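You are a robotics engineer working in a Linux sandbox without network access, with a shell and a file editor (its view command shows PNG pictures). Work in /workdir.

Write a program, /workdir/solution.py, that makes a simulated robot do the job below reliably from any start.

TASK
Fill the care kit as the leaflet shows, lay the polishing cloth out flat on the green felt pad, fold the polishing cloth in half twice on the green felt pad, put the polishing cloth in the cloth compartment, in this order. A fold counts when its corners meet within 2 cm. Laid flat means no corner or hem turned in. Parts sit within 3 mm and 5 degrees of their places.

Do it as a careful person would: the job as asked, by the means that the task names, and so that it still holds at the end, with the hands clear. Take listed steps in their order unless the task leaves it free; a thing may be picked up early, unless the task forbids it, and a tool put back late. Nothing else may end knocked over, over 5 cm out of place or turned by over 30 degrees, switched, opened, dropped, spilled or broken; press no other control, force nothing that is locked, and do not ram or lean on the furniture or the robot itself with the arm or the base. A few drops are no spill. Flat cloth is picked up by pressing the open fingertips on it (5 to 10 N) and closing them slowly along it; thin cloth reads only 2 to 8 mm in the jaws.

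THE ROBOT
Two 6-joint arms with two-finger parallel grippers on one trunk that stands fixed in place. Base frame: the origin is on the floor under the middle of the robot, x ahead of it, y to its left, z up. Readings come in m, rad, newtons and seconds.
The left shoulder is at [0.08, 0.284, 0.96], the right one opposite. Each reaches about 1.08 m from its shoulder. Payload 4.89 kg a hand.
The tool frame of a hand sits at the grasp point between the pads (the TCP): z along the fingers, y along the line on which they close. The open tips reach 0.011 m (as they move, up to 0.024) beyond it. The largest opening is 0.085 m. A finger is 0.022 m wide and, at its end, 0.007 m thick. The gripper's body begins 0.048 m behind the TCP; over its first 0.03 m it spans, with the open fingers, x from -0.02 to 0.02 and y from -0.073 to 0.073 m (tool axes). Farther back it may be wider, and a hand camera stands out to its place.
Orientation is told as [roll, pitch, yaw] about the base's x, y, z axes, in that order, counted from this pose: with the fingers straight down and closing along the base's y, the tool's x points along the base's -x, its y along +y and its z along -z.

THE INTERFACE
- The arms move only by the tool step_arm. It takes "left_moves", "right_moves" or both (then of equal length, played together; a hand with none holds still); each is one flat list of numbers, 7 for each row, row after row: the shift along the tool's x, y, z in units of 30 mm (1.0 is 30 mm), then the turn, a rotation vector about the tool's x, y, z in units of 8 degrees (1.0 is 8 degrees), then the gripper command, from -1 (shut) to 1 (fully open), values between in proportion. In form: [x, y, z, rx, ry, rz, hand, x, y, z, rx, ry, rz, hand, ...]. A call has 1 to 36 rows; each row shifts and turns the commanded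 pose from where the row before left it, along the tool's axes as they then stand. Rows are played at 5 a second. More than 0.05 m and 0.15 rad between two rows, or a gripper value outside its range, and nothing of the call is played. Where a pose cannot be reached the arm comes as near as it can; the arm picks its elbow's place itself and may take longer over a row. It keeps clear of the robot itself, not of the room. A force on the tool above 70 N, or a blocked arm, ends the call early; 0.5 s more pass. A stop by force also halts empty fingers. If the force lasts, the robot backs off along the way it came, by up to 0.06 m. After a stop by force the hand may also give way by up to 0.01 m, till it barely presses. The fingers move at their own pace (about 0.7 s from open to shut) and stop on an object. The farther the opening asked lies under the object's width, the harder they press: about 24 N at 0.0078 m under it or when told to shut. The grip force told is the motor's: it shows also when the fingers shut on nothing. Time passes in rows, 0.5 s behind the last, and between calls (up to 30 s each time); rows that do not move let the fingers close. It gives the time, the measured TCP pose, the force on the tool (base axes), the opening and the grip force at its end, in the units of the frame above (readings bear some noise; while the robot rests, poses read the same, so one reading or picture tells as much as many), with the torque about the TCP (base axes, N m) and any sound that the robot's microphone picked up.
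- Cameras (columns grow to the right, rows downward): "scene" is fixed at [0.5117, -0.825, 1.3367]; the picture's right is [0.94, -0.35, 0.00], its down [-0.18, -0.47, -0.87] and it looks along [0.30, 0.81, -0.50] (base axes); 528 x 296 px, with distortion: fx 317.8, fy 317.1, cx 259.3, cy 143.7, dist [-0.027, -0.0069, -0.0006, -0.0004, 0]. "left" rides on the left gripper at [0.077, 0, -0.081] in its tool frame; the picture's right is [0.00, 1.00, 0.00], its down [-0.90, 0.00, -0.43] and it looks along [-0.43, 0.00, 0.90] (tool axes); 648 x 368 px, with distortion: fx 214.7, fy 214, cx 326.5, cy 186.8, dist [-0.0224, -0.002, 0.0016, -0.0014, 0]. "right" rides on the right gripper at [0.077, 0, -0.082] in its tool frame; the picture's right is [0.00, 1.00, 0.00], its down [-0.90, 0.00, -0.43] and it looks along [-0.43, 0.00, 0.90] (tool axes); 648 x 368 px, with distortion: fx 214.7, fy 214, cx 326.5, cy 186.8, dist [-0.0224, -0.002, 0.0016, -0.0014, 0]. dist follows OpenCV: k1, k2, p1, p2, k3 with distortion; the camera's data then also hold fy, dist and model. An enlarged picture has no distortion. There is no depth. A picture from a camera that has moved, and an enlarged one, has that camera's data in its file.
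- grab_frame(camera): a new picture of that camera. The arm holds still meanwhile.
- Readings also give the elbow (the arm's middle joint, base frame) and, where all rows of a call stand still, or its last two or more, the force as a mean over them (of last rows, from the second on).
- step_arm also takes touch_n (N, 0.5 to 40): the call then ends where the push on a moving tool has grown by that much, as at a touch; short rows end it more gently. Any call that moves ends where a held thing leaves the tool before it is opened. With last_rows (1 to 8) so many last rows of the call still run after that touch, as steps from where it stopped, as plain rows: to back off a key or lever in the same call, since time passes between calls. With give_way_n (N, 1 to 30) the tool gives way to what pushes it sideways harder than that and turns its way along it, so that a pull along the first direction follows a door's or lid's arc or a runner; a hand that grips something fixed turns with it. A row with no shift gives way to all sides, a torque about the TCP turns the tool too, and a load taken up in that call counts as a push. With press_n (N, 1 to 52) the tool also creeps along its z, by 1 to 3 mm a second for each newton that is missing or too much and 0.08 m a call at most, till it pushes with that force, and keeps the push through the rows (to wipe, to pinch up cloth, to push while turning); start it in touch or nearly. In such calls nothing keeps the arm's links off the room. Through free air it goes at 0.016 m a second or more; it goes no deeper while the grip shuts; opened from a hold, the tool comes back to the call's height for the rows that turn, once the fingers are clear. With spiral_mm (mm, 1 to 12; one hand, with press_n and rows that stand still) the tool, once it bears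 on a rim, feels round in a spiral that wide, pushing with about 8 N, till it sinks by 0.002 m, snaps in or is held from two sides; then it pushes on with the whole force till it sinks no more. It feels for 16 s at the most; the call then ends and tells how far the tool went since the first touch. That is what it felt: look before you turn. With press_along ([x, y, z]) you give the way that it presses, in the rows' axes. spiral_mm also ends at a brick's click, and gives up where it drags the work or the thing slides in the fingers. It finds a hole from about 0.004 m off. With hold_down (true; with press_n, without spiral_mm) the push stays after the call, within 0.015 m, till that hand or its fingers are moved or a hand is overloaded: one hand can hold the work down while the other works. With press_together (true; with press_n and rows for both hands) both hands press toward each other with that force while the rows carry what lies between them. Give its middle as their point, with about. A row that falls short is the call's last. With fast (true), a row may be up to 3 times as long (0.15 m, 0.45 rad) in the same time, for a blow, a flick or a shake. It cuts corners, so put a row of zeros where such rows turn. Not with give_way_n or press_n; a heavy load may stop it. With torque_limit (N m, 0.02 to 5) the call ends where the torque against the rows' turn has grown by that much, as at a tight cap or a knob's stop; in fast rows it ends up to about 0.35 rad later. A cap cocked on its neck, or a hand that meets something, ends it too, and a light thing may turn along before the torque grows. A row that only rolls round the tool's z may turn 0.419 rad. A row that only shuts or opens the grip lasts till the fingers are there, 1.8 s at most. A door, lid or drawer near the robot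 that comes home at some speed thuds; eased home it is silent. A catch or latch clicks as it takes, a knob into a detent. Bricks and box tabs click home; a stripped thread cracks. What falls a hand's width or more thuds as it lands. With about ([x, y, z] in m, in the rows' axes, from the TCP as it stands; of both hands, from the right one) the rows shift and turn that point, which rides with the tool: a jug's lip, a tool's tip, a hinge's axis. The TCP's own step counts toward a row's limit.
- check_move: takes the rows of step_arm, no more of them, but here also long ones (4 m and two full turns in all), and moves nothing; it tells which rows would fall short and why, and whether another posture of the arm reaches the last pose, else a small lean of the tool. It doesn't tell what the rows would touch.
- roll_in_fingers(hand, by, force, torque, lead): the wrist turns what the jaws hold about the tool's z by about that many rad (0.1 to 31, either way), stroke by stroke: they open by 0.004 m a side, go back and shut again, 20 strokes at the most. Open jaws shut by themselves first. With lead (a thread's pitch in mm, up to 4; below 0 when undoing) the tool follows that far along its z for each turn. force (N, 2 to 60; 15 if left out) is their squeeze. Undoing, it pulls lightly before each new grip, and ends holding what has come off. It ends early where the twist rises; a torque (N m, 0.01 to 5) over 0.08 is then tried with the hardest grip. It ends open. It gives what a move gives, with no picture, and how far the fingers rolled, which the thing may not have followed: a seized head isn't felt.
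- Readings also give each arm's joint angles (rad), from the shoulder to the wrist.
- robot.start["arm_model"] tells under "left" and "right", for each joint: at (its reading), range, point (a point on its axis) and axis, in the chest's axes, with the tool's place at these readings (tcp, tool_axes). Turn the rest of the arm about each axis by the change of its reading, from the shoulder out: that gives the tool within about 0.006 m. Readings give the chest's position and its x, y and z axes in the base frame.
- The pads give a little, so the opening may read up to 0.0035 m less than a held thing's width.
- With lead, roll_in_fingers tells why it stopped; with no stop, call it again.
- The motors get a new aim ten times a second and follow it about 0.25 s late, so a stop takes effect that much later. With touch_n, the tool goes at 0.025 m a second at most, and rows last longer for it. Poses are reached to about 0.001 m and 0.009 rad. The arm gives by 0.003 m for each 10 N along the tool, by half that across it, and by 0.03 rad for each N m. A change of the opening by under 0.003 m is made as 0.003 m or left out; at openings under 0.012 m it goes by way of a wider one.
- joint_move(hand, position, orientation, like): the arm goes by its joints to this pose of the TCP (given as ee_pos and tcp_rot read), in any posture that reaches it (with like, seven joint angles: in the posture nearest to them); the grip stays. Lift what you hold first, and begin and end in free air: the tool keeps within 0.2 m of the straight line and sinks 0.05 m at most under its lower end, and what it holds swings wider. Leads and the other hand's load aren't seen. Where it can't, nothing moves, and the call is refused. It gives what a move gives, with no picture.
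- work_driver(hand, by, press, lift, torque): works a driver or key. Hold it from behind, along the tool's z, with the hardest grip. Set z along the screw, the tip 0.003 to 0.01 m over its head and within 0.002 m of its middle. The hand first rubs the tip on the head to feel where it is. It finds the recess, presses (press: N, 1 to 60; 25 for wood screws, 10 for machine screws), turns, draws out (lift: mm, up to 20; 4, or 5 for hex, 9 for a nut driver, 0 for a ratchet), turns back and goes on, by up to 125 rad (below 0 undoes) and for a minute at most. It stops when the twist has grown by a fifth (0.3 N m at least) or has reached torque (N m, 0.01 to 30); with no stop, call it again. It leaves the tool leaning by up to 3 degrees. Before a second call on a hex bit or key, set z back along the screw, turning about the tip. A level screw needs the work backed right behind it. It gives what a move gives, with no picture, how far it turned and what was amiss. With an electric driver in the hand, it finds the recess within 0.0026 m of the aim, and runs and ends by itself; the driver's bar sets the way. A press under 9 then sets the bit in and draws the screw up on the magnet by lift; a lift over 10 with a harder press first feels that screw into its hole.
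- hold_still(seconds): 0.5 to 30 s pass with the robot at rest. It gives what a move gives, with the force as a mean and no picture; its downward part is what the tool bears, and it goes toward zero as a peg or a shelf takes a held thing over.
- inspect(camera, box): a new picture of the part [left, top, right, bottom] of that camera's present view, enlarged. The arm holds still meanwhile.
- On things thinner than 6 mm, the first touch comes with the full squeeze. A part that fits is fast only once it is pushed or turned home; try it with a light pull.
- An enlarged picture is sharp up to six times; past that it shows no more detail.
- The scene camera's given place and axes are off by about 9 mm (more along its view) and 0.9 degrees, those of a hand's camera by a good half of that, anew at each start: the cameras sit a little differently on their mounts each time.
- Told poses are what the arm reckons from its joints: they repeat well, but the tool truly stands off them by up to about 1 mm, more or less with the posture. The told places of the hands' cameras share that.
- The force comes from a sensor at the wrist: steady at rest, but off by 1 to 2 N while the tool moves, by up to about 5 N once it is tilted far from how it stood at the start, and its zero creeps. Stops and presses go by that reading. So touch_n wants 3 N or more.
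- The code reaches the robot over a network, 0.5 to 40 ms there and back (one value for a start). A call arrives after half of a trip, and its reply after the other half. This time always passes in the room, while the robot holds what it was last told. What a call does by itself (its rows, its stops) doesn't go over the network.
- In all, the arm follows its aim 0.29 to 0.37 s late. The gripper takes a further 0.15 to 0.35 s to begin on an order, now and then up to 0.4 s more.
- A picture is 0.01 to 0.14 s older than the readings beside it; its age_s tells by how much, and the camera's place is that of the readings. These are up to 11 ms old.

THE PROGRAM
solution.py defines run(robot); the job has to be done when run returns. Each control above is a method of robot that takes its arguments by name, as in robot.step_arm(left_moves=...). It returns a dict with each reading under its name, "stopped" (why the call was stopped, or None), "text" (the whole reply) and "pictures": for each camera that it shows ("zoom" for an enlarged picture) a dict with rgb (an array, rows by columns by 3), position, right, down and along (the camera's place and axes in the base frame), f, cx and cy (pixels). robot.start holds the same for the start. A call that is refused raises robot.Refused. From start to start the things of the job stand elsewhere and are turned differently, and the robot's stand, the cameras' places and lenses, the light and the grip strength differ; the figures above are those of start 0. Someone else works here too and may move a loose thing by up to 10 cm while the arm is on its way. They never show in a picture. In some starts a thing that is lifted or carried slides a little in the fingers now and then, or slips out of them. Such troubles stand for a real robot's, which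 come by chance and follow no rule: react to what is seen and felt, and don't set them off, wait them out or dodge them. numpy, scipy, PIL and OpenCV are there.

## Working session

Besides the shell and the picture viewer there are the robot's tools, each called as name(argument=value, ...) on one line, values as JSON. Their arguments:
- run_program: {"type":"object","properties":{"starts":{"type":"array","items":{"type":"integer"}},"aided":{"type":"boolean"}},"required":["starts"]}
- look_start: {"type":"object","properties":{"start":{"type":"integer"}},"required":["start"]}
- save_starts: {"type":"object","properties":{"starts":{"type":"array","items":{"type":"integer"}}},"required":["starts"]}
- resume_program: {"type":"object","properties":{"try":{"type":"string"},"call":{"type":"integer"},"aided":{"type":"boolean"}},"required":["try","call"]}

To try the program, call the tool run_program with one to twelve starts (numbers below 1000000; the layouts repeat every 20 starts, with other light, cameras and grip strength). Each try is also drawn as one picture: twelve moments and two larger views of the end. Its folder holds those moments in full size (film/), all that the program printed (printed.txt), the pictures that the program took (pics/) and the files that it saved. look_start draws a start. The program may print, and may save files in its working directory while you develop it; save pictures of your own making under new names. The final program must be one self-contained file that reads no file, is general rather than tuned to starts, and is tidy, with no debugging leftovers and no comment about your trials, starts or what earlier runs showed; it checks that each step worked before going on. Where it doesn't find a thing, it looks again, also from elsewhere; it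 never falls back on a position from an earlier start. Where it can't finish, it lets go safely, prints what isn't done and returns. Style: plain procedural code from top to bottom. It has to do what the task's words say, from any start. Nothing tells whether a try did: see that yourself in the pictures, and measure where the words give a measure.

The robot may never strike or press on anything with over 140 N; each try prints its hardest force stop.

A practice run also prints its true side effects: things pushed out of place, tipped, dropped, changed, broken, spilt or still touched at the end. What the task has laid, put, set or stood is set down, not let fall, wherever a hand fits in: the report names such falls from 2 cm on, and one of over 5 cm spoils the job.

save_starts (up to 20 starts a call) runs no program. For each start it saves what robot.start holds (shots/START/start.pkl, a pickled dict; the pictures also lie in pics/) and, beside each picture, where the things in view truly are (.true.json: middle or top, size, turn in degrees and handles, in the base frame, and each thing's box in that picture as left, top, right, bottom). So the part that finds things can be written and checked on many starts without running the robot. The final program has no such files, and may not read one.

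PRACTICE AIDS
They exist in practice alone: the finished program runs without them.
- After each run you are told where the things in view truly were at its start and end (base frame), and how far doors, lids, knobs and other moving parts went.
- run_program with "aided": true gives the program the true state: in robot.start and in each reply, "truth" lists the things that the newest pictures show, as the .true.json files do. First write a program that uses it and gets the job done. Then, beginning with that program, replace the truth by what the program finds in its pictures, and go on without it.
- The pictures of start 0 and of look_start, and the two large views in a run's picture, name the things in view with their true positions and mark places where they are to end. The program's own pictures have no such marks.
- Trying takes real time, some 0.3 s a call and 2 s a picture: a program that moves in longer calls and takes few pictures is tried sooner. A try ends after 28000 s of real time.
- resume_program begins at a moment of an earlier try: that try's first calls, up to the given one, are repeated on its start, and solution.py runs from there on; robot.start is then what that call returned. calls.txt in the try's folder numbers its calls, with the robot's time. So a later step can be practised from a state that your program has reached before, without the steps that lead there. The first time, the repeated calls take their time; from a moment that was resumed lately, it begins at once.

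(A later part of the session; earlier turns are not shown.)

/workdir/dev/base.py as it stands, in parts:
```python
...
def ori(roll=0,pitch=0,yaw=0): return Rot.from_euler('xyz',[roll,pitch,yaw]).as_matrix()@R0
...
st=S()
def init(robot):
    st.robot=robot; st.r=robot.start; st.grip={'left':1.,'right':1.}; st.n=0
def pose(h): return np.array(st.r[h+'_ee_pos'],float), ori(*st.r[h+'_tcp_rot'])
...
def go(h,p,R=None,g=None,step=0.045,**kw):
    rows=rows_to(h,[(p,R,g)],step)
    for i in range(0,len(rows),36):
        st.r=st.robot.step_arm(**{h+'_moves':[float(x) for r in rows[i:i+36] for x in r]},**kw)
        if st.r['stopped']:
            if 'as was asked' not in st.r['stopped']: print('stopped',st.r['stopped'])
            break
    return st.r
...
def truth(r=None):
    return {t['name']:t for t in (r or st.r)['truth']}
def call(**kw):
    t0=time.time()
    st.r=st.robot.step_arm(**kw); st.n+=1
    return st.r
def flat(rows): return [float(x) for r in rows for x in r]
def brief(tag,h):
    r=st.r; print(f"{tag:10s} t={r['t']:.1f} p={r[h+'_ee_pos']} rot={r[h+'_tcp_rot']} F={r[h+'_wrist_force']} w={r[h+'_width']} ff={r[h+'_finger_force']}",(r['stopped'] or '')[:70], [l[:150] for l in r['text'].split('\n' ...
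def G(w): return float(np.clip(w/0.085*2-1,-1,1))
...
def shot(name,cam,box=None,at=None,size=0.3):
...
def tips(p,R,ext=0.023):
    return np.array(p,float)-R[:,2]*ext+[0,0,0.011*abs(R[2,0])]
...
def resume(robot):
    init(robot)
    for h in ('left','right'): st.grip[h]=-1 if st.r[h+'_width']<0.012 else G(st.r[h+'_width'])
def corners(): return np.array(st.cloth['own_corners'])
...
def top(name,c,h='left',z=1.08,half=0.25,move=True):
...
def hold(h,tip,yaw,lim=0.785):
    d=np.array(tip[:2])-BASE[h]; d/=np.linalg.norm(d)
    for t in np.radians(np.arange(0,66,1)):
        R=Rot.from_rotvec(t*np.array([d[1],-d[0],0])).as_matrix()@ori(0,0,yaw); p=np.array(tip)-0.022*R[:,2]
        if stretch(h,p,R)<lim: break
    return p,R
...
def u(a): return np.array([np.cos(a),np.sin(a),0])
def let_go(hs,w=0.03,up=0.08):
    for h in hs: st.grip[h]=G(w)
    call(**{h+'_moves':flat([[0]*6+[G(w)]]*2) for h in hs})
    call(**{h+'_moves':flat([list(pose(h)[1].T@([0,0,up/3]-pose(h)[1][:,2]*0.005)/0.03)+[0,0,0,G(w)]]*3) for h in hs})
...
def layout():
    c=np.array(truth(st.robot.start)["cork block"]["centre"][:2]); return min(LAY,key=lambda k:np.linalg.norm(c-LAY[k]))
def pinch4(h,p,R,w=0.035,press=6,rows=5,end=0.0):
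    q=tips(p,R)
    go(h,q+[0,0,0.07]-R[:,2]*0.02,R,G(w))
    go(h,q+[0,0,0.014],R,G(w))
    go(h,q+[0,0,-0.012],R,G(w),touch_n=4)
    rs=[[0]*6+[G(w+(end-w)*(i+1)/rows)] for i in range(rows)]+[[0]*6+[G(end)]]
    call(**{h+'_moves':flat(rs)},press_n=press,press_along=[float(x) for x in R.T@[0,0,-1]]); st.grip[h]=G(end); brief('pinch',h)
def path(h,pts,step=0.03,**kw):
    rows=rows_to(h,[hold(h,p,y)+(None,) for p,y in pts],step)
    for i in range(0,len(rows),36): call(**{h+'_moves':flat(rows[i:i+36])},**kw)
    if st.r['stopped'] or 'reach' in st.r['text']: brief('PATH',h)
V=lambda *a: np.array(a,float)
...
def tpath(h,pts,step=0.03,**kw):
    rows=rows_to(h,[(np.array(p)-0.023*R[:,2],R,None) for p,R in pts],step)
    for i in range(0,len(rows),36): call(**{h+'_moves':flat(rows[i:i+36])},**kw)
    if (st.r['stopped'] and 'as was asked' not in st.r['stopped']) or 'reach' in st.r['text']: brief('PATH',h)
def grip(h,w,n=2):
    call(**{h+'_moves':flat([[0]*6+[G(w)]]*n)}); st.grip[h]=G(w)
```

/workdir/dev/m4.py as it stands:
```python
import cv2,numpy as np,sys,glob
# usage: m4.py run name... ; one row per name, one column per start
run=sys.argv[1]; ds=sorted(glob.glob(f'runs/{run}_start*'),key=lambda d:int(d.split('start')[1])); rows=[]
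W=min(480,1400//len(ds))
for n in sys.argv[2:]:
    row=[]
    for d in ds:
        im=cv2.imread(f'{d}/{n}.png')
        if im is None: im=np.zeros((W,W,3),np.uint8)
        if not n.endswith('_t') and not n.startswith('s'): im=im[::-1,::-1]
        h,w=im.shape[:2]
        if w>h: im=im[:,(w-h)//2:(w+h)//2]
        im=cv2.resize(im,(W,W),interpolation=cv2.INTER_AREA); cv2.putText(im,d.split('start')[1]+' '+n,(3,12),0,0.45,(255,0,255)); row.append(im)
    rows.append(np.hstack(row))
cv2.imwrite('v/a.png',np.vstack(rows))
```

View /workdir/v/a.png

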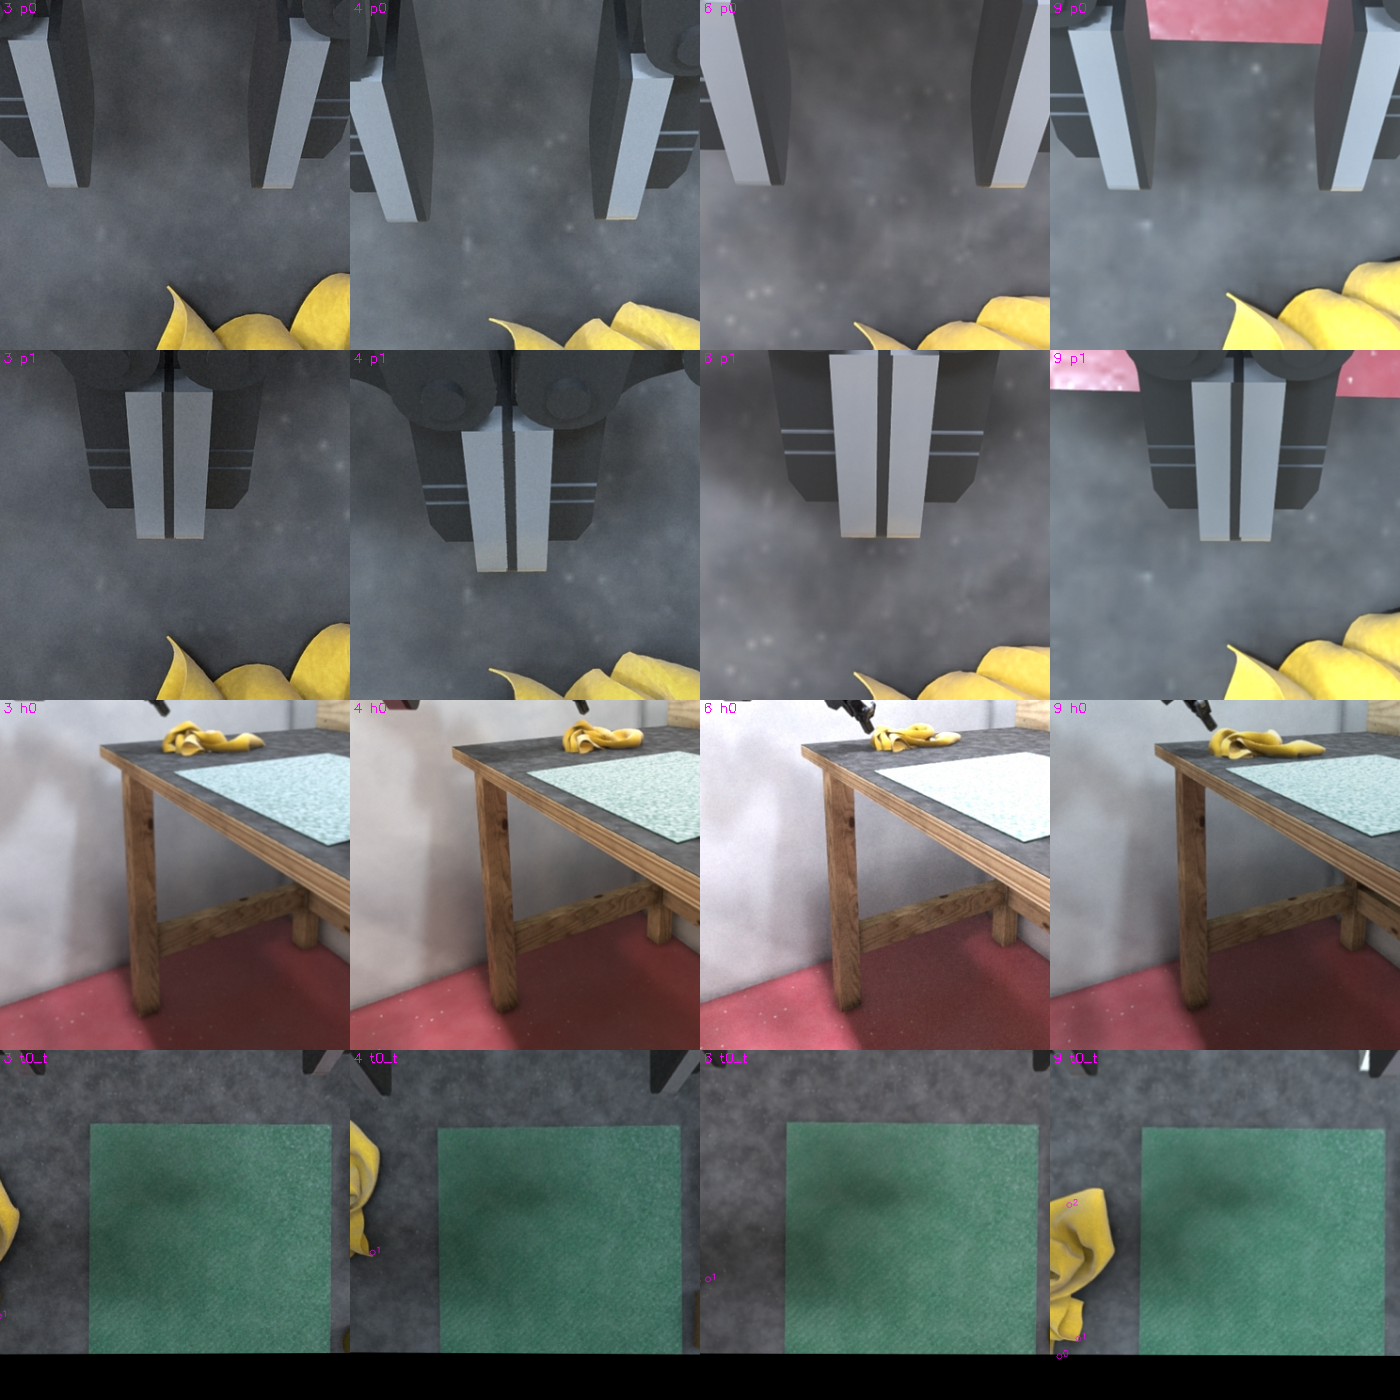

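```bash
cd /workdir
cat > dev/e14.py <<'E'
def run(robot):
    init(robot); t0=time.time()
    T=truth(); c=np.array(T['polishing cloth']['own_corners']); m=np.array(T['polishing cloth']['centre']); P=np.array(T['green felt pad']['top'])
    mode={3:0,4:1,6:2,9:3}[layout()]
    d=(m-c[1])[:2]; d/=np.linalg.norm(d); yaw=np.arctan2(d[1],d[0])+0.1; th=np.radians(38)
    def O(yaw,th): return ori(0,-th,yaw)
    R=O(yaw,th); depth=[0.008,0.013][mode%2]
    p=V(*c[1][:2],0.74+0.011*np.sin(th)+0.002)+depth*u(yaw)
    st.grip['left']=G(0.028)
    tpath('left',[(p-0.08*R[:,2],R),(p-0.04*u(yaw)+[0,0,0.005],R)]); 
    tpath('left',[(p,R)],step=0.01); shot('p0','left',[276,170,376,270])
    grip('left',0.0); brief('grip','left'); shot('p1','left',[276,170,376,270])
    ex=P[0]-0.2; Y=P[1]+0.06; R2=O(-np.pi/2,[-0.8,-0.3][mode//2])
    tpath('left',[(p+[0.03,0,0.1],O(yaw,0.5)),(V(ex+0.1,Y+0.15,1.12),O(0,0)),(V(ex-0.12,Y,1.12),R2),(V(ex-0.12,Y,0.85),R2),(V(ex-0.03,Y,0.77),R2)])
    go('right',[ex-0.2,Y-0.45,0.90],ori(0,-0.9,1.1))
    shot('h0','right',at=[ex-0.03,Y,0.62],size=0.5)
    tpath('left',[(V(ex+0.12,Y,0.765),R2),(V(ex+0.26,Y,0.765),O(-np.pi/2,-0.3))],step=0.02)
    shot('h1','right',at=[ex+0.05,Y,0.68],size=0.5)
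    path('left',[(V(ex+0.42,Y,0.765),-np.pi/2),(V(ex+0.43,Y,0.755),-np.pi/2)],step=0.02)
    let_go(['left'])
    top('t0',P+[0.03,0.05,0]); print(time.time()-t0)
E
cat dev/base.py dev/e14.py > solution.py
```

```text
(no output)
```

run_program(starts=[3,4,6,9], aided=true)

```text
start 3: the program ran to its end; ended at 31 s after 16 calls; force stops 0; side effects: none; picture: runs/018_start3/film.png
truly, at the start (base frame, m): cork block middle [0.653, -0.134, 0.755], turned -90.0 degrees; wax tin middle [0.653, -0.056, 0.756], turned 169.0 degrees; wax brush middle [0.694, -0.377, 0.77], turned 8.0 degrees; oil bottle middle [0.668, -0.221, 0.786], turned -110.0 degrees; yellow wax stick middle [0.636, -0.363, 0.771], turned -131.0 degrees; red wax stick middle [0.735, -0.537, 0.771], turned -172.0 degrees; black wax stick middle [0.673, -0.459, 0.771], turned -133.0 degrees; polishing cloth middle [0.787, 0.511, 0.757], its own corners [[0.694, 0.546, 0.741], [0.695, 0.467, 0.749], [0.872, 0.515, 0.741], [0.86, 0.607, 0.743]], 28% lying open; green felt pad top [0.795, 0.165, 0.743], turned -90.0 degrees; cloth compartment top [0.862, -0.15, 0.746], turned -90.0 degrees; care kit tray middle [0.862, -0.22, 0.757], turned -90.0 degrees
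truly, at the end (base frame, m): cork block middle [0.653, -0.134, 0.755], turned -90.0 degrees; wax tin middle [0.653, -0.056, 0.756], turned 169.0 degrees; wax brush middle [0.694, -0.377, 0.77], turned 8.0 degrees; oil bottle middle [0.668, -0.221, 0.786], turned -110.0 degrees; yellow wax stick middle [0.636, -0.363, 0.771], turned -131.0 degrees; red wax stick middle [0.735, -0.537, 0.771], turned -172.0 degrees; black wax stick middle [0.673, -0.459, 0.771], turned -133.0 degrees; polishing cloth middle [0.838, 0.21, 0.744], its own corners [[0.824, 0.401, 0.741], [1.043, 0.222, 0.751], [0.843, 0.02, 0.744], [0.633, 0.205, 0.744]], 92% lying open; green felt pad top [0.795, 0.165, 0.743], turned -90.0 degrees; cloth compartment top [0.862, -0.15, 0.746], turned -90.0 degrees
    p0 [[0.694, 0.546, 0.741], [0.695, 0.467, 0.749], [0.872, 0.515, 0.741], [0.86, 0.607, 0.743]] 0.805 0.28
grip       t=6.0 p=[0.6896, 0.4645, 0.7674] rot=[-0.007, -0.667, 0.55] F=[-0.3, -0.6, 0.1] w=0.0014 ff=38.3  []
    p1 [[0.694, 0.546, 0.741], [0.696, 0.468, 0.749], [0.872, 0.515, 0.741], [0.86, 0.607, 0.743]] 0.804 0.28
    h0 [[0.562, 0.28, 0.492], [0.566, 0.226, 0.776], [0.555, 0.23, 0.508], [0.625, 0.199, 0.38]] 0.776 0.15
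    h1 [[0.659, 0.402, 0.741], [0.855, 0.228, 0.771], [0.675, 0.021, 0.744], [0.57, 0.201, 0.62]] 0.774 0.77
    t0 [[0.824, 0.401, 0.741], [1.043, 0.222, 0.751], [0.843, 0.02, 0.744], [0.633, 0.205, 0.744]] 0.757 0.92
67.02065682411194

start 4: the program ran to its end; ended at 32 s after 16 calls; force stops 0; side effects: none; picture: runs/018_start4/film.png
truly, at the start (base frame, m): cork block middle [0.689, -0.104, 0.755], turned -93.0 degrees; wax tin middle [0.712, -0.344, 0.756], turned 77.0 degrees; wax brush middle [0.627, -0.329, 0.77], turned -93.0 degrees; oil bottle middle [0.614, -0.265, 0.786], turned -2.0 degrees; yellow wax stick middle [0.714, -0.506, 0.771], turned -4.0 degrees; red wax stick middle [0.717, -0.261, 0.771], turned 30.0 degrees; black wax stick middle [0.898, -0.5, 0.771], turned -16.0 degrees; polishing cloth middle [0.872, 0.438, 0.757], its own corners [[0.802, 0.449, 0.741], [0.786, 0.383, 0.749], [0.955, 0.456, 0.741], [0.882, 0.538, 0.741]], 25% lying open; green felt pad top [0.795, 0.115, 0.743], turned -90.0 degrees; cloth compartment top [0.862, -0.2, 0.746], turned -90.0 degrees; care kit tray middle [0.862, -0.27, 0.757], turned -90.0 degrees
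truly, at the end (base frame, m): cork block middle [0.689, -0.104, 0.755], turned -93.0 degrees; wax tin middle [0.712, -0.344, 0.756], turned 77.0 degrees; wax brush middle [0.627, -0.329, 0.77], turned -93.0 degrees; oil bottle middle [0.614, -0.265, 0.786], turned -2.0 degrees; yellow wax stick middle [0.714, -0.506, 0.771], turned -4.0 degrees; red wax stick middle [0.717, -0.261, 0.771], turned 30.0 degrees; black wax stick middle [0.898, -0.5, 0.771], turned -16.0 degrees; polishing cloth middle [0.84, 0.166, 0.745], its own corners [[0.843, 0.354, 0.743], [1.052, 0.16, 0.743], [0.783, 0.111, 0.744], [0.637, 0.155, 0.744]], 81% lying open; green felt pad top [0.795, 0.115, 0.743], turned -90.0 degrees; cloth compartment top [0.862, -0.2, 0.746], turned -90.0 degrees
    p0 [[0.802, 0.449, 0.741], [0.786, 0.383, 0.749], [0.955, 0.456, 0.741], [0.882, 0.538, 0.741]] 0.803 0.25
grip       t=6.9 p=[0.7843, 0.3832, 0.7663] rot=[0.0, -0.663, 0.667] F=[-0.9, -0.6, -0.1] w=0.0016 ff=23.3  []
    p1 [[0.802, 0.449, 0.741], [0.784, 0.383, 0.749], [0.955, 0.456, 0.741], [0.882, 0.538, 0.741]] 0.803 0.25
    h0 [[0.525, 0.172, 0.5], [0.565, 0.175, 0.784], [0.571, 0.174, 0.521], [0.585, 0.103, 0.389]] 0.784 0.17
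    h1 [[0.673, 0.356, 0.743], [0.855, 0.182, 0.778], [0.611, 0.116, 0.744], [0.57, 0.157, 0.622]] 0.781 0.65
    t0 [[0.843, 0.354, 0.743], [1.052, 0.16, 0.743], [0.783, 0.111, 0.744], [0.637, 0.155, 0.744]] 0.767 0.81
69.07448625564575

start 6: the program ran to its end; ended at 31 s after 16 calls; force stops 0; side effects: none; picture: runs/018_start6/film.png
truly, at the start (base frame, m): cork block middle [0.671, -0.163, 0.755], turned -71.0 degrees; wax tin middle [0.676, -0.055, 0.756], turned -82.0 degrees; wax brush middle [0.715, -0.524, 0.77], turned -51.0 degrees; oil bottle middle [0.717, -0.283, 0.786], turned 118.0 degrees; yellow wax stick middle [0.636, -0.459, 0.771], turned 116.0 degrees; red wax stick middle [0.653, -0.281, 0.771], turned -88.0 degrees; black wax stick middle [0.652, -0.358, 0.771], turned -99.0 degrees; polishing cloth middle [0.813, 0.548, 0.755], its own corners [[0.731, 0.549, 0.741], [0.729, 0.48, 0.75], [0.919, 0.574, 0.741], [0.802, 0.639, 0.741]], 29% lying open; green felt pad top [0.795, 0.165, 0.743], turned -90.0 degrees; cloth compartment top [0.862, -0.15, 0.746], turned -90.0 degrees; care kit tray middle [0.862, -0.22, 0.757], turned -90.0 degrees
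truly, at the end (base frame, m): cork block middle [0.671, -0.163, 0.755], turned -71.0 degrees; wax tin middle [0.676, -0.055, 0.756], turned -82.0 degrees; wax brush middle [0.715, -0.524, 0.77], turned -51.0 degrees; oil bottle middle [0.717, -0.283, 0.786], turned 118.0 degrees; yellow wax stick middle [0.636, -0.459, 0.771], turned 116.0 degrees; red wax stick middle [0.653, -0.281, 0.771], turned -88.0 degrees; black wax stick middle [0.652, -0.358, 0.771], turned -99.0 degrees; polishing cloth middle [0.845, 0.218, 0.747], its own corners [[0.792, 0.33, 0.744], [1.05, 0.207, 0.757], [0.837, 0.359, 0.742], [0.663, 0.128, 0.745]], 51% lying open; green felt pad top [0.795, 0.165, 0.743], turned -90.0 degrees; cloth compartment top [0.862, -0.15, 0.746], turned -90.0 degrees
    p0 [[0.731, 0.549, 0.741], [0.729, 0.48, 0.75], [0.919, 0.574, 0.741], [0.802, 0.639, 0.741]] 0.788 0.29
grip       t=6.5 p=[0.7249, 0.4756, 0.7667] rot=[-0.002, -0.66, 0.779] F=[-0.2, -1.2, 0.4] w=0.0015 ff=26.5  []
    p1 [[0.731, 0.549, 0.741], [0.729, 0.48, 0.75], [0.919, 0.574, 0.741], [0.802, 0.639, 0.741]] 0.789 0.29
    h0 [[0.538, 0.2, 0.492], [0.565, 0.228, 0.777], [0.583, 0.212, 0.534], [0.516, 0.162, 0.394]] 0.781 0.15
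    h1 [[0.612, 0.332, 0.744], [0.854, 0.229, 0.772], [0.656, 0.362, 0.741], [0.545, 0.126, 0.658]] 0.777 0.46
    t0 [[0.792, 0.33, 0.744], [1.05, 0.207, 0.757], [0.837, 0.359, 0.742], [0.663, 0.128, 0.745]] 0.767 0.51
71.18593239784241

start 9: the program ran to its end; ended at 31 s after 16 calls; force stops 0; side effects: none; picture: runs/018_start9/film.png
truly, at the start (base frame, m): cork block middle [0.683, -0.308, 0.755], turned -81.0 degrees; wax tin middle [0.653, -0.19, 0.756], turned -100.0 degrees; wax brush middle [0.663, -0.402, 0.77], turned 107.0 degrees; oil bottle middle [0.723, -0.177, 0.786], turned -174.0 degrees; yellow wax stick middle [0.704, -0.62, 0.771], turned 46.0 degrees; red wax stick middle [0.72, -0.23, 0.771], turned -95.0 degrees; black wax stick middle [0.698, -0.546, 0.771], turned -170.0 degrees; polishing cloth middle [0.758, 0.36, 0.756], its own corners [[0.654, 0.396, 0.743], [0.664, 0.324, 0.751], [0.854, 0.337, 0.741], [0.802, 0.465, 0.741]], 30% lying open; green felt pad top [0.795, 0.065, 0.743], turned -90.0 degrees; cloth compartment top [0.862, -0.25, 0.746], turned -90.0 degrees; care kit tray middle [0.862, -0.32, 0.757], turned -90.0 degrees
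truly, at the end (base frame, m): cork block middle [0.683, -0.308, 0.755], turned -81.0 degrees; wax tin middle [0.653, -0.19, 0.756], turned -100.0 degrees; wax brush middle [0.663, -0.402, 0.77], turned 107.0 degrees; oil bottle middle [0.723, -0.177, 0.786], turned -174.0 degrees; yellow wax stick middle [0.704, -0.62, 0.771], turned 46.0 degrees; red wax stick middle [0.72, -0.23, 0.771], turned -95.0 degrees; black wax stick middle [0.698, -0.546, 0.771], turned -170.0 degrees; polishing cloth middle [0.846, 0.116, 0.743], its own corners [[0.849, 0.31, 0.745], [1.053, 0.112, 0.745], [0.84, -0.077, 0.744], [0.64, 0.123, 0.744]], 94% lying open; green felt pad top [0.795, 0.065, 0.743], turned -90.0 degrees; cloth compartment top [0.862, -0.25, 0.746], turned -90.0 degrees
    p0 [[0.655, 0.396, 0.741], [0.665, 0.324, 0.751], [0.854, 0.337, 0.741], [0.802, 0.465, 0.741]] 0.793 0.3
grip       t=6.3 p=[0.6625, 0.324, 0.7668] rot=[0.003, -0.667, 0.462] F=[0.3, 0.5, -0.7] w=0.0016 ff=33.3  []
    p1 [[0.655, 0.396, 0.741], [0.665, 0.325, 0.75], [0.854, 0.337, 0.741], [0.802, 0.465, 0.741]] 0.792 0.3
    h0 [[0.505, 0.121, 0.5], [0.566, 0.131, 0.781], [0.564, 0.125, 0.528], [0.606, 0.047, 0.395]] 0.782 0.17
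    h1 [[0.665, 0.309, 0.744], [0.855, 0.131, 0.775], [0.673, -0.078, 0.744], [0.58, 0.116, 0.62]] 0.776 0.79
    t0 [[0.849, 0.31, 0.745], [1.053, 0.112, 0.745], [0.84, -0.077, 0.744], [0.64, 0.123, 0.744]] 0.753 0.94
71.35300159454346
```

```bash
cd /workdir; python3 dev/m4.py 018 p0 p1 h0 t0_t
```

```text
(no output)
```

View /workdir/v/a.png

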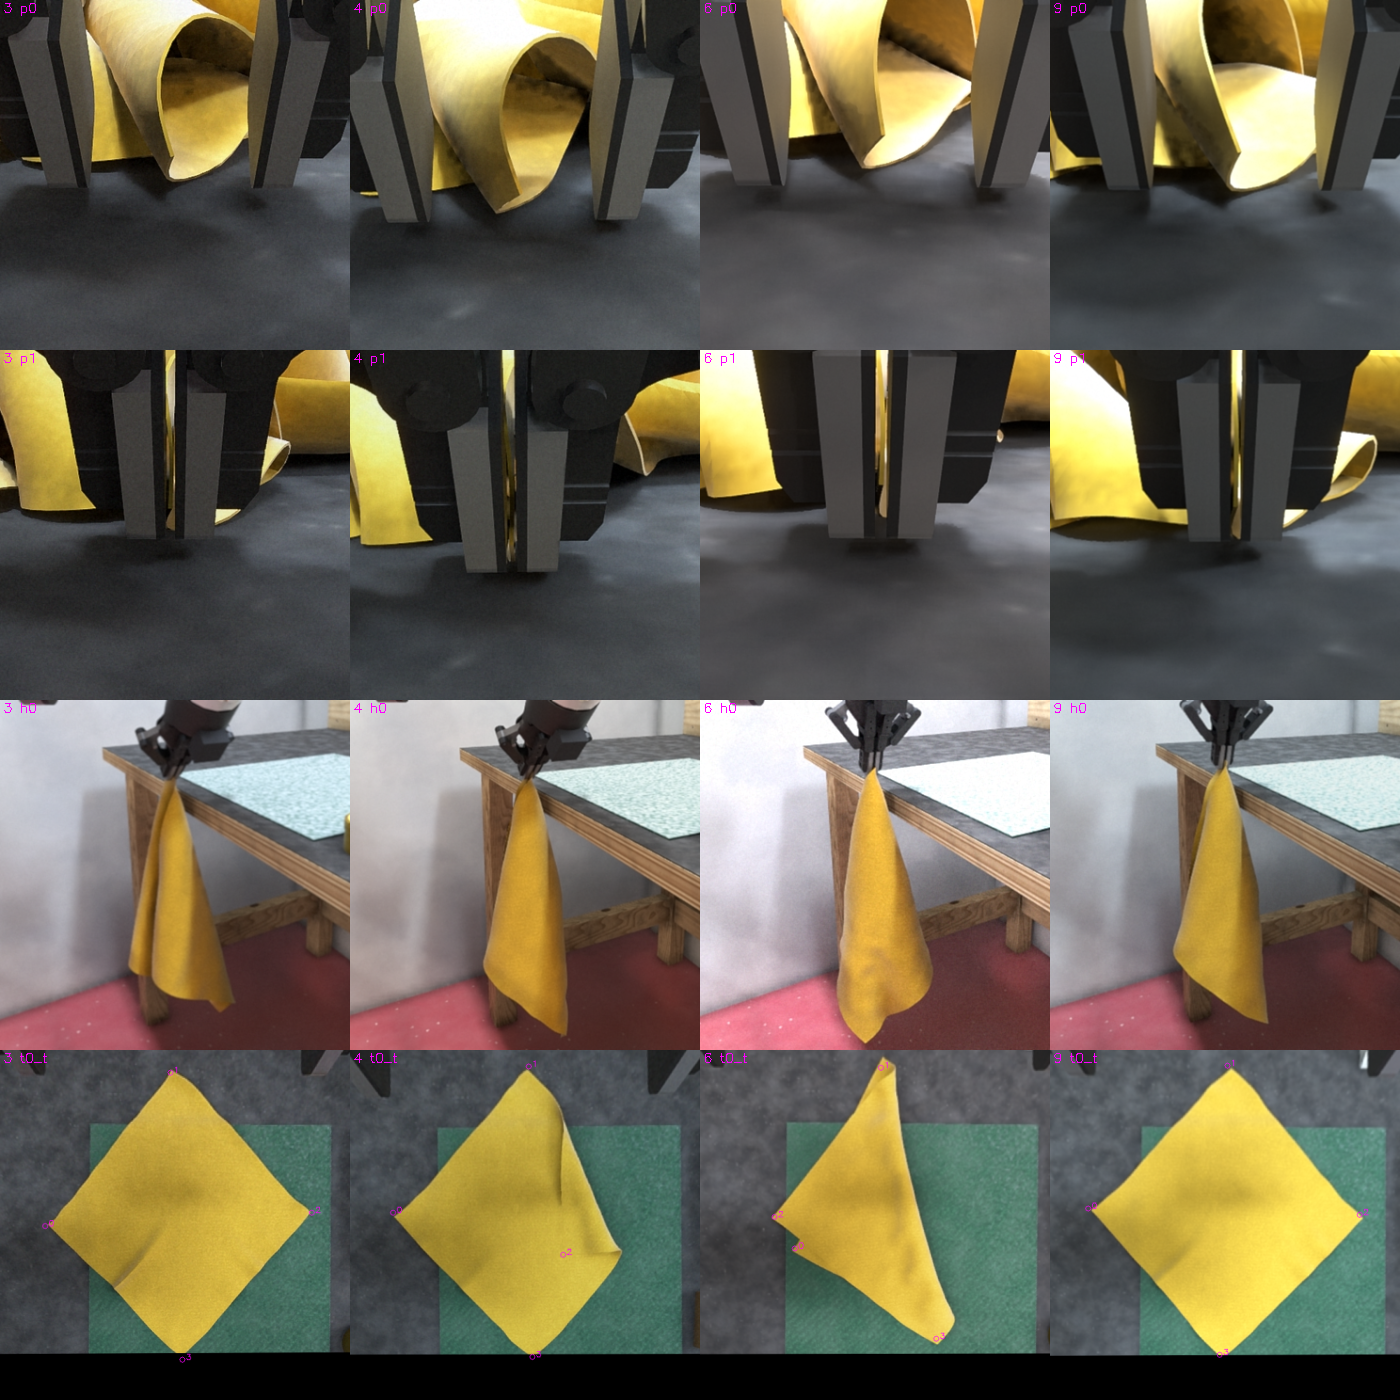

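```bash
cd /workdir
cat runs/018_start9/calls.txt | tail -4
cat > dev/e15.py <<'E'
def run(robot):
    resume(robot); t0=time.time()
    shot('x','left'); c=corners(); m=c.mean(0)
    for k,(h,i,ang,off,w) in enumerate([('right',2,0,0.0,0.04),('left',0,0,-0.006,0.04),('left',3,np.pi/4,0,0.04)]):
        d=(m-c[i])[:2]; a=np.arctan2(d[1],d[0]); 
        p=V(*c[i][:2],c[i][2]-0.001)+off*u(a)+(0.013*u(a-ang) if ang else 0)
        yaw=(a+ang-np.pi/2+np.pi/2)%np.pi-np.pi/2
        R=hold(h,p,yaw)[1]
        pinch4(h,p,R,w=w); q=pose(h)[0]
        go(h,q+[0,0,0.04]+0.012*u(a)); shot(f'p{k}',h,[276,170,376,270]); brief('up',h)
        go(h,q+[0,0,0.004]-0.003*u(a)); let_go([h],up=0.05); shot(f'q{k}',h,at=p,size=0.14)
        go(h,[0.62,-0.2 if h=='right' else 0.4,0.9],ori())
    top('t0',V(0.83,0.115,0)); print(time.time()-t0)
E
cat dev/base.py dev/e15.py > solution.py
```

```text
13 26.7 s step_arm
14 28.0 s step_arm
15 31.3 s step_arm
16 31.3 s inspect
```

resume_program(try="runs/018_start9", call=16, aided=true)

```text
start 9: the program ran to its end; ended at 99 s after 36 calls; force stops 0; side effects: none; picture: runs/019_start9/film.png
truly, at the start (base frame, m): cork block middle [0.683, -0.308, 0.755], turned -81.0 degrees; wax tin middle [0.653, -0.19, 0.756], turned -100.0 degrees; wax brush middle [0.663, -0.402, 0.77], turned 107.0 degrees; oil bottle middle [0.723, -0.177, 0.786], turned -174.0 degrees; yellow wax stick middle [0.704, -0.62, 0.771], turned 46.0 degrees; red wax stick middle [0.72, -0.23, 0.771], turned -95.0 degrees; black wax stick middle [0.698, -0.546, 0.771], turned -170.0 degrees; polishing cloth middle [0.758, 0.36, 0.756], its own corners [[0.654, 0.396, 0.743], [0.664, 0.324, 0.751], [0.854, 0.337, 0.741], [0.802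, 0.465, 0.741]], 30% lying open; green felt pad top [0.795, 0.065, 0.743], turned -90.0 degrees; cloth compartment top [0.862, -0.25, 0.746], turned -90.0 degrees; care kit tray middle [0.862, -0.32, 0.757], turned -90.0 degrees
truly, at the end (base frame, m): cork block middle [0.683, -0.308, 0.755], turned -81.0 degrees; wax tin middle [0.653, -0.19, 0.756], turned -100.0 degrees; wax brush middle [0.663, -0.402, 0.77], turned 107.0 degrees; oil bottle middle [0.723, -0.177, 0.786], turned -174.0 degrees; yellow wax stick middle [0.704, -0.62, 0.771], turned 46.0 degrees; red wax stick middle [0.72, -0.23, 0.771], turned -95.0 degrees; black wax stick middle [0.698, -0.546, 0.771], turned -170.0 degrees; polishing cloth middle [0.84, 0.12, 0.743], its own corners [[0.839, 0.323, 0.741], [1.045, 0.121, 0.744], [0.842, -0.066, 0.744], [0.63, 0.117, 0.744]], 98% lying open; green felt pad top [0.795, 0.065, 0.743], turned -90.0 degrees; cloth compartment top [0.862, -0.25, 0.746], turned -90.0 degrees; care kit tray middle [0.862, -0.32, 0.757], turned -90.0 degrees
    x [[0.849, 0.31, 0.745], [1.053, 0.112, 0.745], [0.84, -0.077, 0.744], [0.64, 0.123, 0.744]] 0.753 0.94
pinch      t=44.5 p=[0.8402, -0.0761, 0.7689] rot=[0.007, -0.005, -0.031] F=[-0.6, 1.4, 5.5] w=0.0 ff=14.7  []
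    p0 [[0.851, 0.309, 0.745], [1.05, 0.104, 0.743], [0.839, -0.075, 0.744], [0.639, 0.121, 0.744]] 0.751 0.97
up         t=45.3 p=[0.841, -0.0651, 0.8056] rot=[0.004, -0.003, -0.031] F=[-0.3, -0.5, -0.4] w=0.0 ff=14.5  []
    q0 [[0.851, 0.309, 0.745], [1.05, 0.104, 0.743], [0.839, -0.075, 0.744], [0.639, 0.121, 0.744]] 0.751 0.97
pinch      t=69.7 p=[0.8494, 0.3153, 0.7648] rot=[0.0, -0.004, -0.014] F=[-1.5, -0.4, 4.9] w=0.0 ff=4.7  []
    p1 [[0.85, 0.324, 0.747], [1.048, 0.119, 0.744], [0.841, -0.065, 0.744], [0.639, 0.127, 0.744]] 0.752 0.98
up         t=71.5 p=[0.8497, 0.3045, 0.8021] rot=[0.0, -0.004, -0.014] F=[-0.3, 0.6, 0.0] w=0.0 ff=5.1  []
    q1 [[0.85, 0.325, 0.746], [1.048, 0.119, 0.744], [0.841, -0.065, 0.744], [0.639, 0.127, 0.744]] 0.752 0.98
pinch      t=89.9 p=[0.6497, 0.1136, 0.768] rot=[0.005, -0.006, -0.812] F=[-1.2, 0.5, 5.2] w=0.0 ff=16.6  []
    p2 [[0.839, 0.323, 0.741], [1.045, 0.121, 0.744], [0.842, -0.066, 0.744], [0.63, 0.117, 0.744]] 0.749 0.98
up         t=90.8 p=[0.6612, 0.1139, 0.8057] rot=[0.004, -0.006, -0.812] F=[-0.2, -0.1, 0.1] w=0.0 ff=16.0  []
    q2 [[0.839, 0.323, 0.741], [1.045, 0.121, 0.744], [0.842, -0.066, 0.744], [0.63, 0.117, 0.744]] 0.749 0.98
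    t0 [[0.839, 0.323, 0.741], [1.045, 0.121, 0.744], [0.842, -0.066, 0.744], [0.63, 0.117, 0.744]] 0.749 0.98
106.74257969856262
```

```bash
cd /workdir; cat > dev/m1.py <<'E'
import cv2,numpy as np,sys,glob
# usage: m1.py run cols name... 
d=glob.glob(f'runs/{sys.argv[1]}*')[0]; cols=int(sys.argv[2]); W=min(480,1400//cols); ims=[]
for n in sys.argv[3:]:
    im=cv2.imread(f'{d}/{n}.png')
    if im is None: im=np.zeros((W,W,3),np.uint8)
    if not n.endswith('_t') and not n.startswith('s'): im=im[::-1,::-1]
    h,w=im.shape[:2]
    if w>h: im=im[:,(w-h)//2:(w+h)//2]
    im=cv2.resize(im,(W,W),interpolation=cv2.INTER_AREA); cv2.putText(im,n,(3,12),0,0.45,(255,0,255)); ims.append(im)
while len(ims)%cols: ims.append(ims[0]*0)
cv2.imwrite('v/a.png',np.vstack([np.hstack(ims[i:i+cols]) for i in range(0,len(ims),cols)]))
E
python3 dev/m1.py 019 4 p0 p1 p2 t0_t q0 q1 q2
```

```text
(no output)
```

View /workdir/v/a.png

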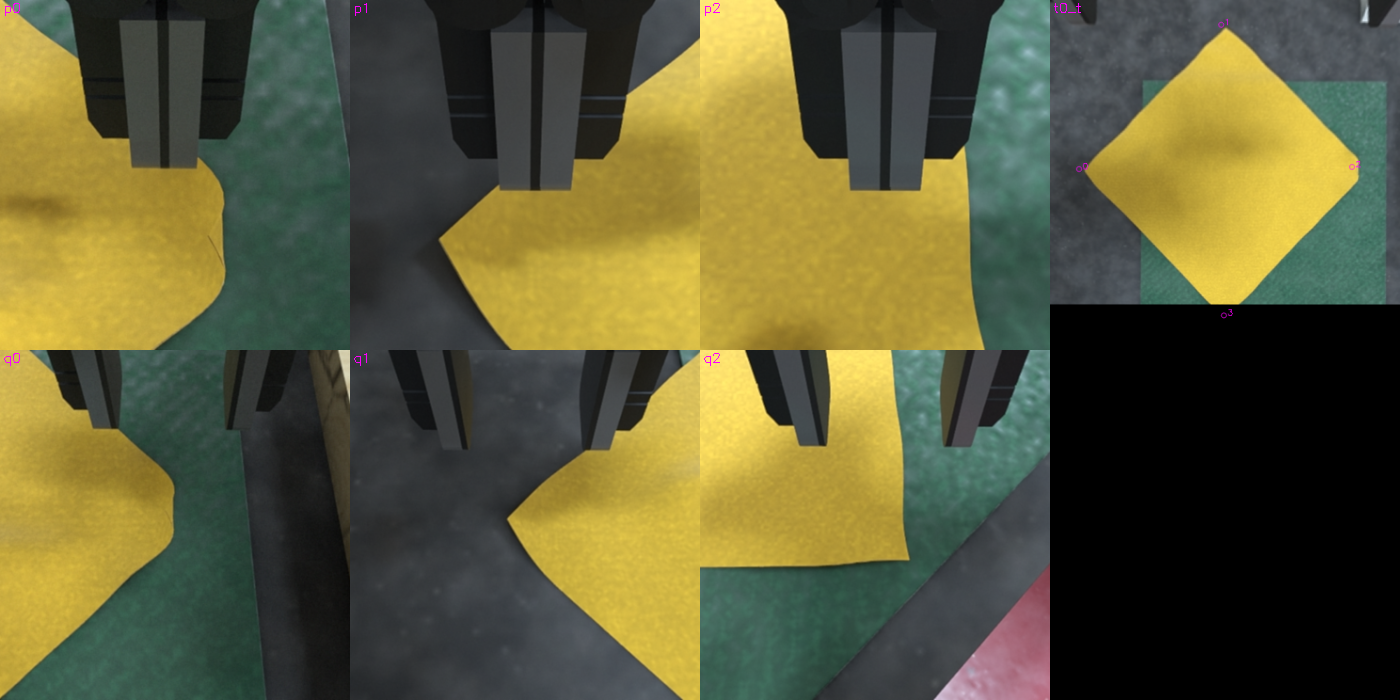

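```bash
cd /workdir; sed -n 17,24p runs/019_start9/calls.txt
cat >> dev/base.py <<'E'
def pinch5(h,p,R,w=0.03,rows=4,end=0.0,push=0.002):
    q=tips(p,R); dn=list(R.T@[0,0,-push]/0.03)
    tp=np.array(p)+[0,0,0.011*abs(R[2,0])]
    st.grip[h]=G(w); tpath(h,[(tp+[0,0,0.06],R),(tp+[0,0,0.008],R)],step=0.04)
    go(h,q+[0,0,-0.008],R,G(w),touch_n=3); brief('touch',h)
    rs=[dn+[0]*3+[G(w)]]+[[0]*6+[G(w+(end-w)*(i+1)/rows)] for i in range(rows)]+[[0]*6+[G(end)]]
    call(**{h+'_moves':flat(rs)}); st.grip[h]=G(end); brief('pinch',h)
def unpinch(h,w=0.035,rows=4,push=0.0015):
    p,R=pose(h); go(h,p+[0,0,-0.02],R,touch_n=3); dn=list(R.T@[0,0,-push]/0.03)
    rs=[dn+[0]*3+[st.grip[h]]]+[[0]*6+[G(w*(i+1)/rows)] for i in range(rows)]+[[0]*6+[G(w)]]
    call(**{h+'_moves':flat(rs)}); st.grip[h]=G(w); brief('unpinch',h); go(h,pose(h)[0]+[0,0,0.05])
E
cat > dev/e15.py <<'E'
def run(robot):
    resume(robot); t0=time.time()
    shot('x','left'); c=corners(); m=c.mean(0)
    for k,(h,i,ang,off,un) in enumerate([('right',2,np.pi/2,0.03,1),('left',0,0,0.034,0),('left',3,np.pi/4,0.02,0)]):
        d=(m-c[i])[:2]; a=np.arctan2(d[1],d[0]); 
        p=V(*c[i][:2],0.743)+(off*u(a) if k<2 else 0.024*u(a+ang)+0.012*u(a-ang))
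        yaw=(a+ang-np.pi/2+np.pi/2)%np.pi-np.pi/2
        R=hold(h,p,yaw)[1]
        pinch5(h,p,R); q=pose(h)[0]
        go(h,q+[0,0,0.04]+0.012*u(a)); shot(f'p{k}',h,[276,170,376,270]); brief('up',h)
        go(h,q+[0,0,0.008]-0.003*u(a))
        if un: unpinch(h)
        else: let_go([h],up=0.05)
        shot(f'q{k}',h,at=p,size=0.14)
        go(h,[0.62,-0.2 if h=='right' else 0.4,0.9],ori())
    top('t0',V(0.83,0.115,0)); print(time.time()-t0)
E
cat dev/base.py dev/e15.py > solution.py
```

```text
17 31.3 s grab_frame
18 34.6 s step_arm
19 35.7 s step_arm
20 37.2 s step_arm
21 44.5 s step_arm
22 45.3 s step_arm
23 45.4 s inspect
24 46.4 s step_arm
```

resume_program(try="runs/018_start9", call=16, aided=true)

```text
start 9: the program ran to its end; ended at 84 s after 34 calls; force stops 0; side effects: none; picture: runs/020_start9/film.png
truly, at the start (base frame, m): cork block middle [0.683, -0.308, 0.755], turned -81.0 degrees; wax tin middle [0.653, -0.19, 0.756], turned -100.0 degrees; wax brush middle [0.663, -0.402, 0.77], turned 107.0 degrees; oil bottle middle [0.723, -0.177, 0.786], turned -174.0 degrees; yellow wax stick middle [0.704, -0.62, 0.771], turned 46.0 degrees; red wax stick middle [0.72, -0.23, 0.771], turned -95.0 degrees; black wax stick middle [0.698, -0.546, 0.771], turned -170.0 degrees; polishing cloth middle [0.758, 0.36, 0.756], its own corners [[0.654, 0.396, 0.743], [0.664, 0.324, 0.751], [0.854, 0.337, 0.741], [0.802, 0.465, 0.741]], 30% lying open; green felt pad top [0.795, 0.065, 0.743], turned -90.0 degrees; cloth compartment top [0.862, -0.25, 0.746], turned -90.0 degrees; care kit tray middle [0.862, -0.32, 0.757], turned -90.0 degrees
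truly, at the end (base frame, m): cork block middle [0.683, -0.308, 0.755], turned -81.0 degrees; wax tin middle [0.653, -0.19, 0.756], turned -100.0 degrees; wax brush middle [0.663, -0.402, 0.77], turned 107.0 degrees; oil bottle middle [0.723, -0.177, 0.786], turned -174.0 degrees; yellow wax stick middle [0.704, -0.62, 0.771], turned 46.0 degrees; red wax stick middle [0.72, -0.23, 0.771], turned -95.0 degrees; black wax stick middle [0.698, -0.546, 0.771], turned -170.0 degrees; polishing cloth middle [0.832, 0.118, 0.744], its own corners [[0.834, 0.309, 0.743], [1.037, 0.112, 0.744], [0.834, -0.076, 0.744], [0.629, 0.128, 0.744]], 94% lying open; green felt pad top [0.795, 0.065, 0.743], turned -90.0 degrees; cloth compartment top [0.862, -0.25, 0.746], turned -90.0 degrees; care kit tray middle [0.862, -0.32, 0.757], turned -90.0 degrees
    x [[0.849, 0.31, 0.745], [1.053, 0.112, 0.745], [0.84, -0.077, 0.744], [0.64, 0.123, 0.744]] 0.753 0.94
touch      t=36.5 p=[0.8411, -0.0469, 0.7689] rot=[0.002, 0.0, 1.543] F=[-1.4, -0.1, 1.8] w=0.03 ff=0.0 stopped in row 1 (right hand): the force on the tool changed by as muc []
pinch      t=39.3 p=[0.8412, -0.0466, 0.7693] rot=[-0.004, 0.0, 1.543] F=[-1.1, -0.5, 6.2] w=0.0016 ff=33.9  []
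    p0 [[0.849, 0.31, 0.745], [1.051, 0.103, 0.744], [0.856, -0.052, 0.757], [0.639, 0.123, 0.744]] 0.789 0.91
up         t=40.2 p=[0.8412, -0.0356, 0.8059] rot=[-0.002, 0.0, 1.543] F=[-0.7, -0.4, -0.4] w=0.0016 ff=34.0  []
unpinch    t=45.2 p=[0.8409, -0.0487, 0.7765] rot=[-0.004, -0.002, 1.543] F=[-0.6, -0.2, 0.5] w=0.0348 ff=0.0  []
    q0 [[0.849, 0.31, 0.745], [1.05, 0.102, 0.744], [0.86, -0.067, 0.744], [0.639, 0.123, 0.744]] 0.762 0.92
touch      t=53.4 p=[0.8489, 0.2767, 0.7647] rot=[0.0, 0.0, -0.017] F=[-0.2, 0.3, 1.9] w=0.0296 ff=0.0 stopped in row 1 (left hand): the force on the tool changed by as much []
pinch      t=60.9 p=[0.8491, 0.2769, 0.765] rot=[-0.004, -0.003, -0.017] F=[-1.0, 0.6, 5.6] w=0.0 ff=16.2  []
    p1 [[0.849, 0.305, 0.742], [1.048, 0.108, 0.744], [0.86, -0.067, 0.744], [0.639, 0.123, 0.744]] 0.761 0.93
up         t=61.8 p=[0.848, 0.2646, 0.8023] rot=[-0.004, -0.003, -0.016] F=[-0.8, 0.6, 0.0] w=0.0 ff=15.4  []
    q1 [[0.849, 0.305, 0.742], [1.048, 0.108, 0.744], [0.86, -0.067, 0.744], [0.639, 0.123, 0.744]] 0.761 0.93
touch      t=71.5 p=[0.6651, 0.1312, 0.7677] rot=[-0.003, 0.005, -0.817] F=[-0.7, 0.1, 1.4] w=0.03 ff=0.1 stopped in row 1 (left hand): the force on the tool changed by as much []
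pinch      t=74.8 p=[0.6655, 0.1312, 0.7681] rot=[0.0, 0.003, -0.819] F=[0.2, -1.0, 6.9] w=0.002 ff=33.9  []
    p2 [[0.838, 0.309, 0.743], [1.04, 0.111, 0.744], [0.839, -0.075, 0.744], [0.661, 0.132, 0.77]] 0.797 0.91
up         t=75.7 p=[0.6764, 0.1306, 0.8053] rot=[-0.003, 0.007, -0.817] F=[-0.1, 0.4, 0.5] w=0.002 ff=33.9  []
    q2 [[0.834, 0.309, 0.743], [1.037, 0.112, 0.744], [0.834, -0.076, 0.744], [0.629, 0.128, 0.744]] 0.756 0.94
    t0 [[0.834, 0.309, 0.743], [1.037, 0.112, 0.744], [0.834, -0.076, 0.744], [0.629, 0.128, 0.744]] 0.756 0.94
93.56797647476196
```

```bash
cd /workdir; python3 dev/m1.py 020 4 p0 p1 p2 t0_t q0 q1 q2; cat runs/020*/printed.txt | cut -c1-150 | head -12
```

```text
    x [[0.849, 0.31, 0.745], [1.053, 0.112, 0.745], [0.84, -0.077, 0.744], [0.64, 0.123, 0.744]] 0.753 0.94
touch      t=36.5 p=[0.8411, -0.0469, 0.7689] rot=[0.002, 0.0, 1.543] F=[-1.4, -0.1, 1.8] w=0.03 ff=0.0 stopped in row 1 (right hand): the force on th
pinch      t=39.3 p=[0.8412, -0.0466, 0.7693] rot=[-0.004, 0.0, 1.543] F=[-1.1, -0.5, 6.2] w=0.0016 ff=33.9  []
    p0 [[0.849, 0.31, 0.745], [1.051, 0.103, 0.744], [0.856, -0.052, 0.757], [0.639, 0.123, 0.744]] 0.789 0.91
up         t=40.2 p=[0.8412, -0.0356, 0.8059] rot=[-0.002, 0.0, 1.543] F=[-0.7, -0.4, -0.4] w=0.0016 ff=34.0  []
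unpinch    t=45.2 p=[0.8409, -0.0487, 0.7765] rot=[-0.004, -0.002, 1.543] F=[-0.6, -0.2, 0.5] w=0.0348 ff=0.0  []
    q0 [[0.849, 0.31, 0.745], [1.05, 0.102, 0.744], [0.86, -0.067, 0.744], [0.639, 0.123, 0.744]] 0.762 0.92
touch      t=53.4 p=[0.8489, 0.2767, 0.7647] rot=[0.0, 0.0, -0.017] F=[-0.2, 0.3, 1.9] w=0.0296 ff=0.0 stopped in row 1 (left hand): the force on the 
pinch      t=60.9 p=[0.8491, 0.2769, 0.765] rot=[-0.004, -0.003, -0.017] F=[-1.0, 0.6, 5.6] w=0.0 ff=16.2  []
    p1 [[0.849, 0.305, 0.742], [1.048, 0.108, 0.744], [0.86, -0.067, 0.744], [0.639, 0.123, 0.744]] 0.761 0.93
up         t=61.8 p=[0.848, 0.2646, 0.8023] rot=[-0.004, -0.003, -0.016] F=[-0.8, 0.6, 0.0] w=0.0 ff=15.4  []
    q1 [[0.849, 0.305, 0.742], [1.048, 0.108, 0.744], [0.86, -0.067, 0.744], [0.639, 0.123, 0.744]] 0.761 0.93
```

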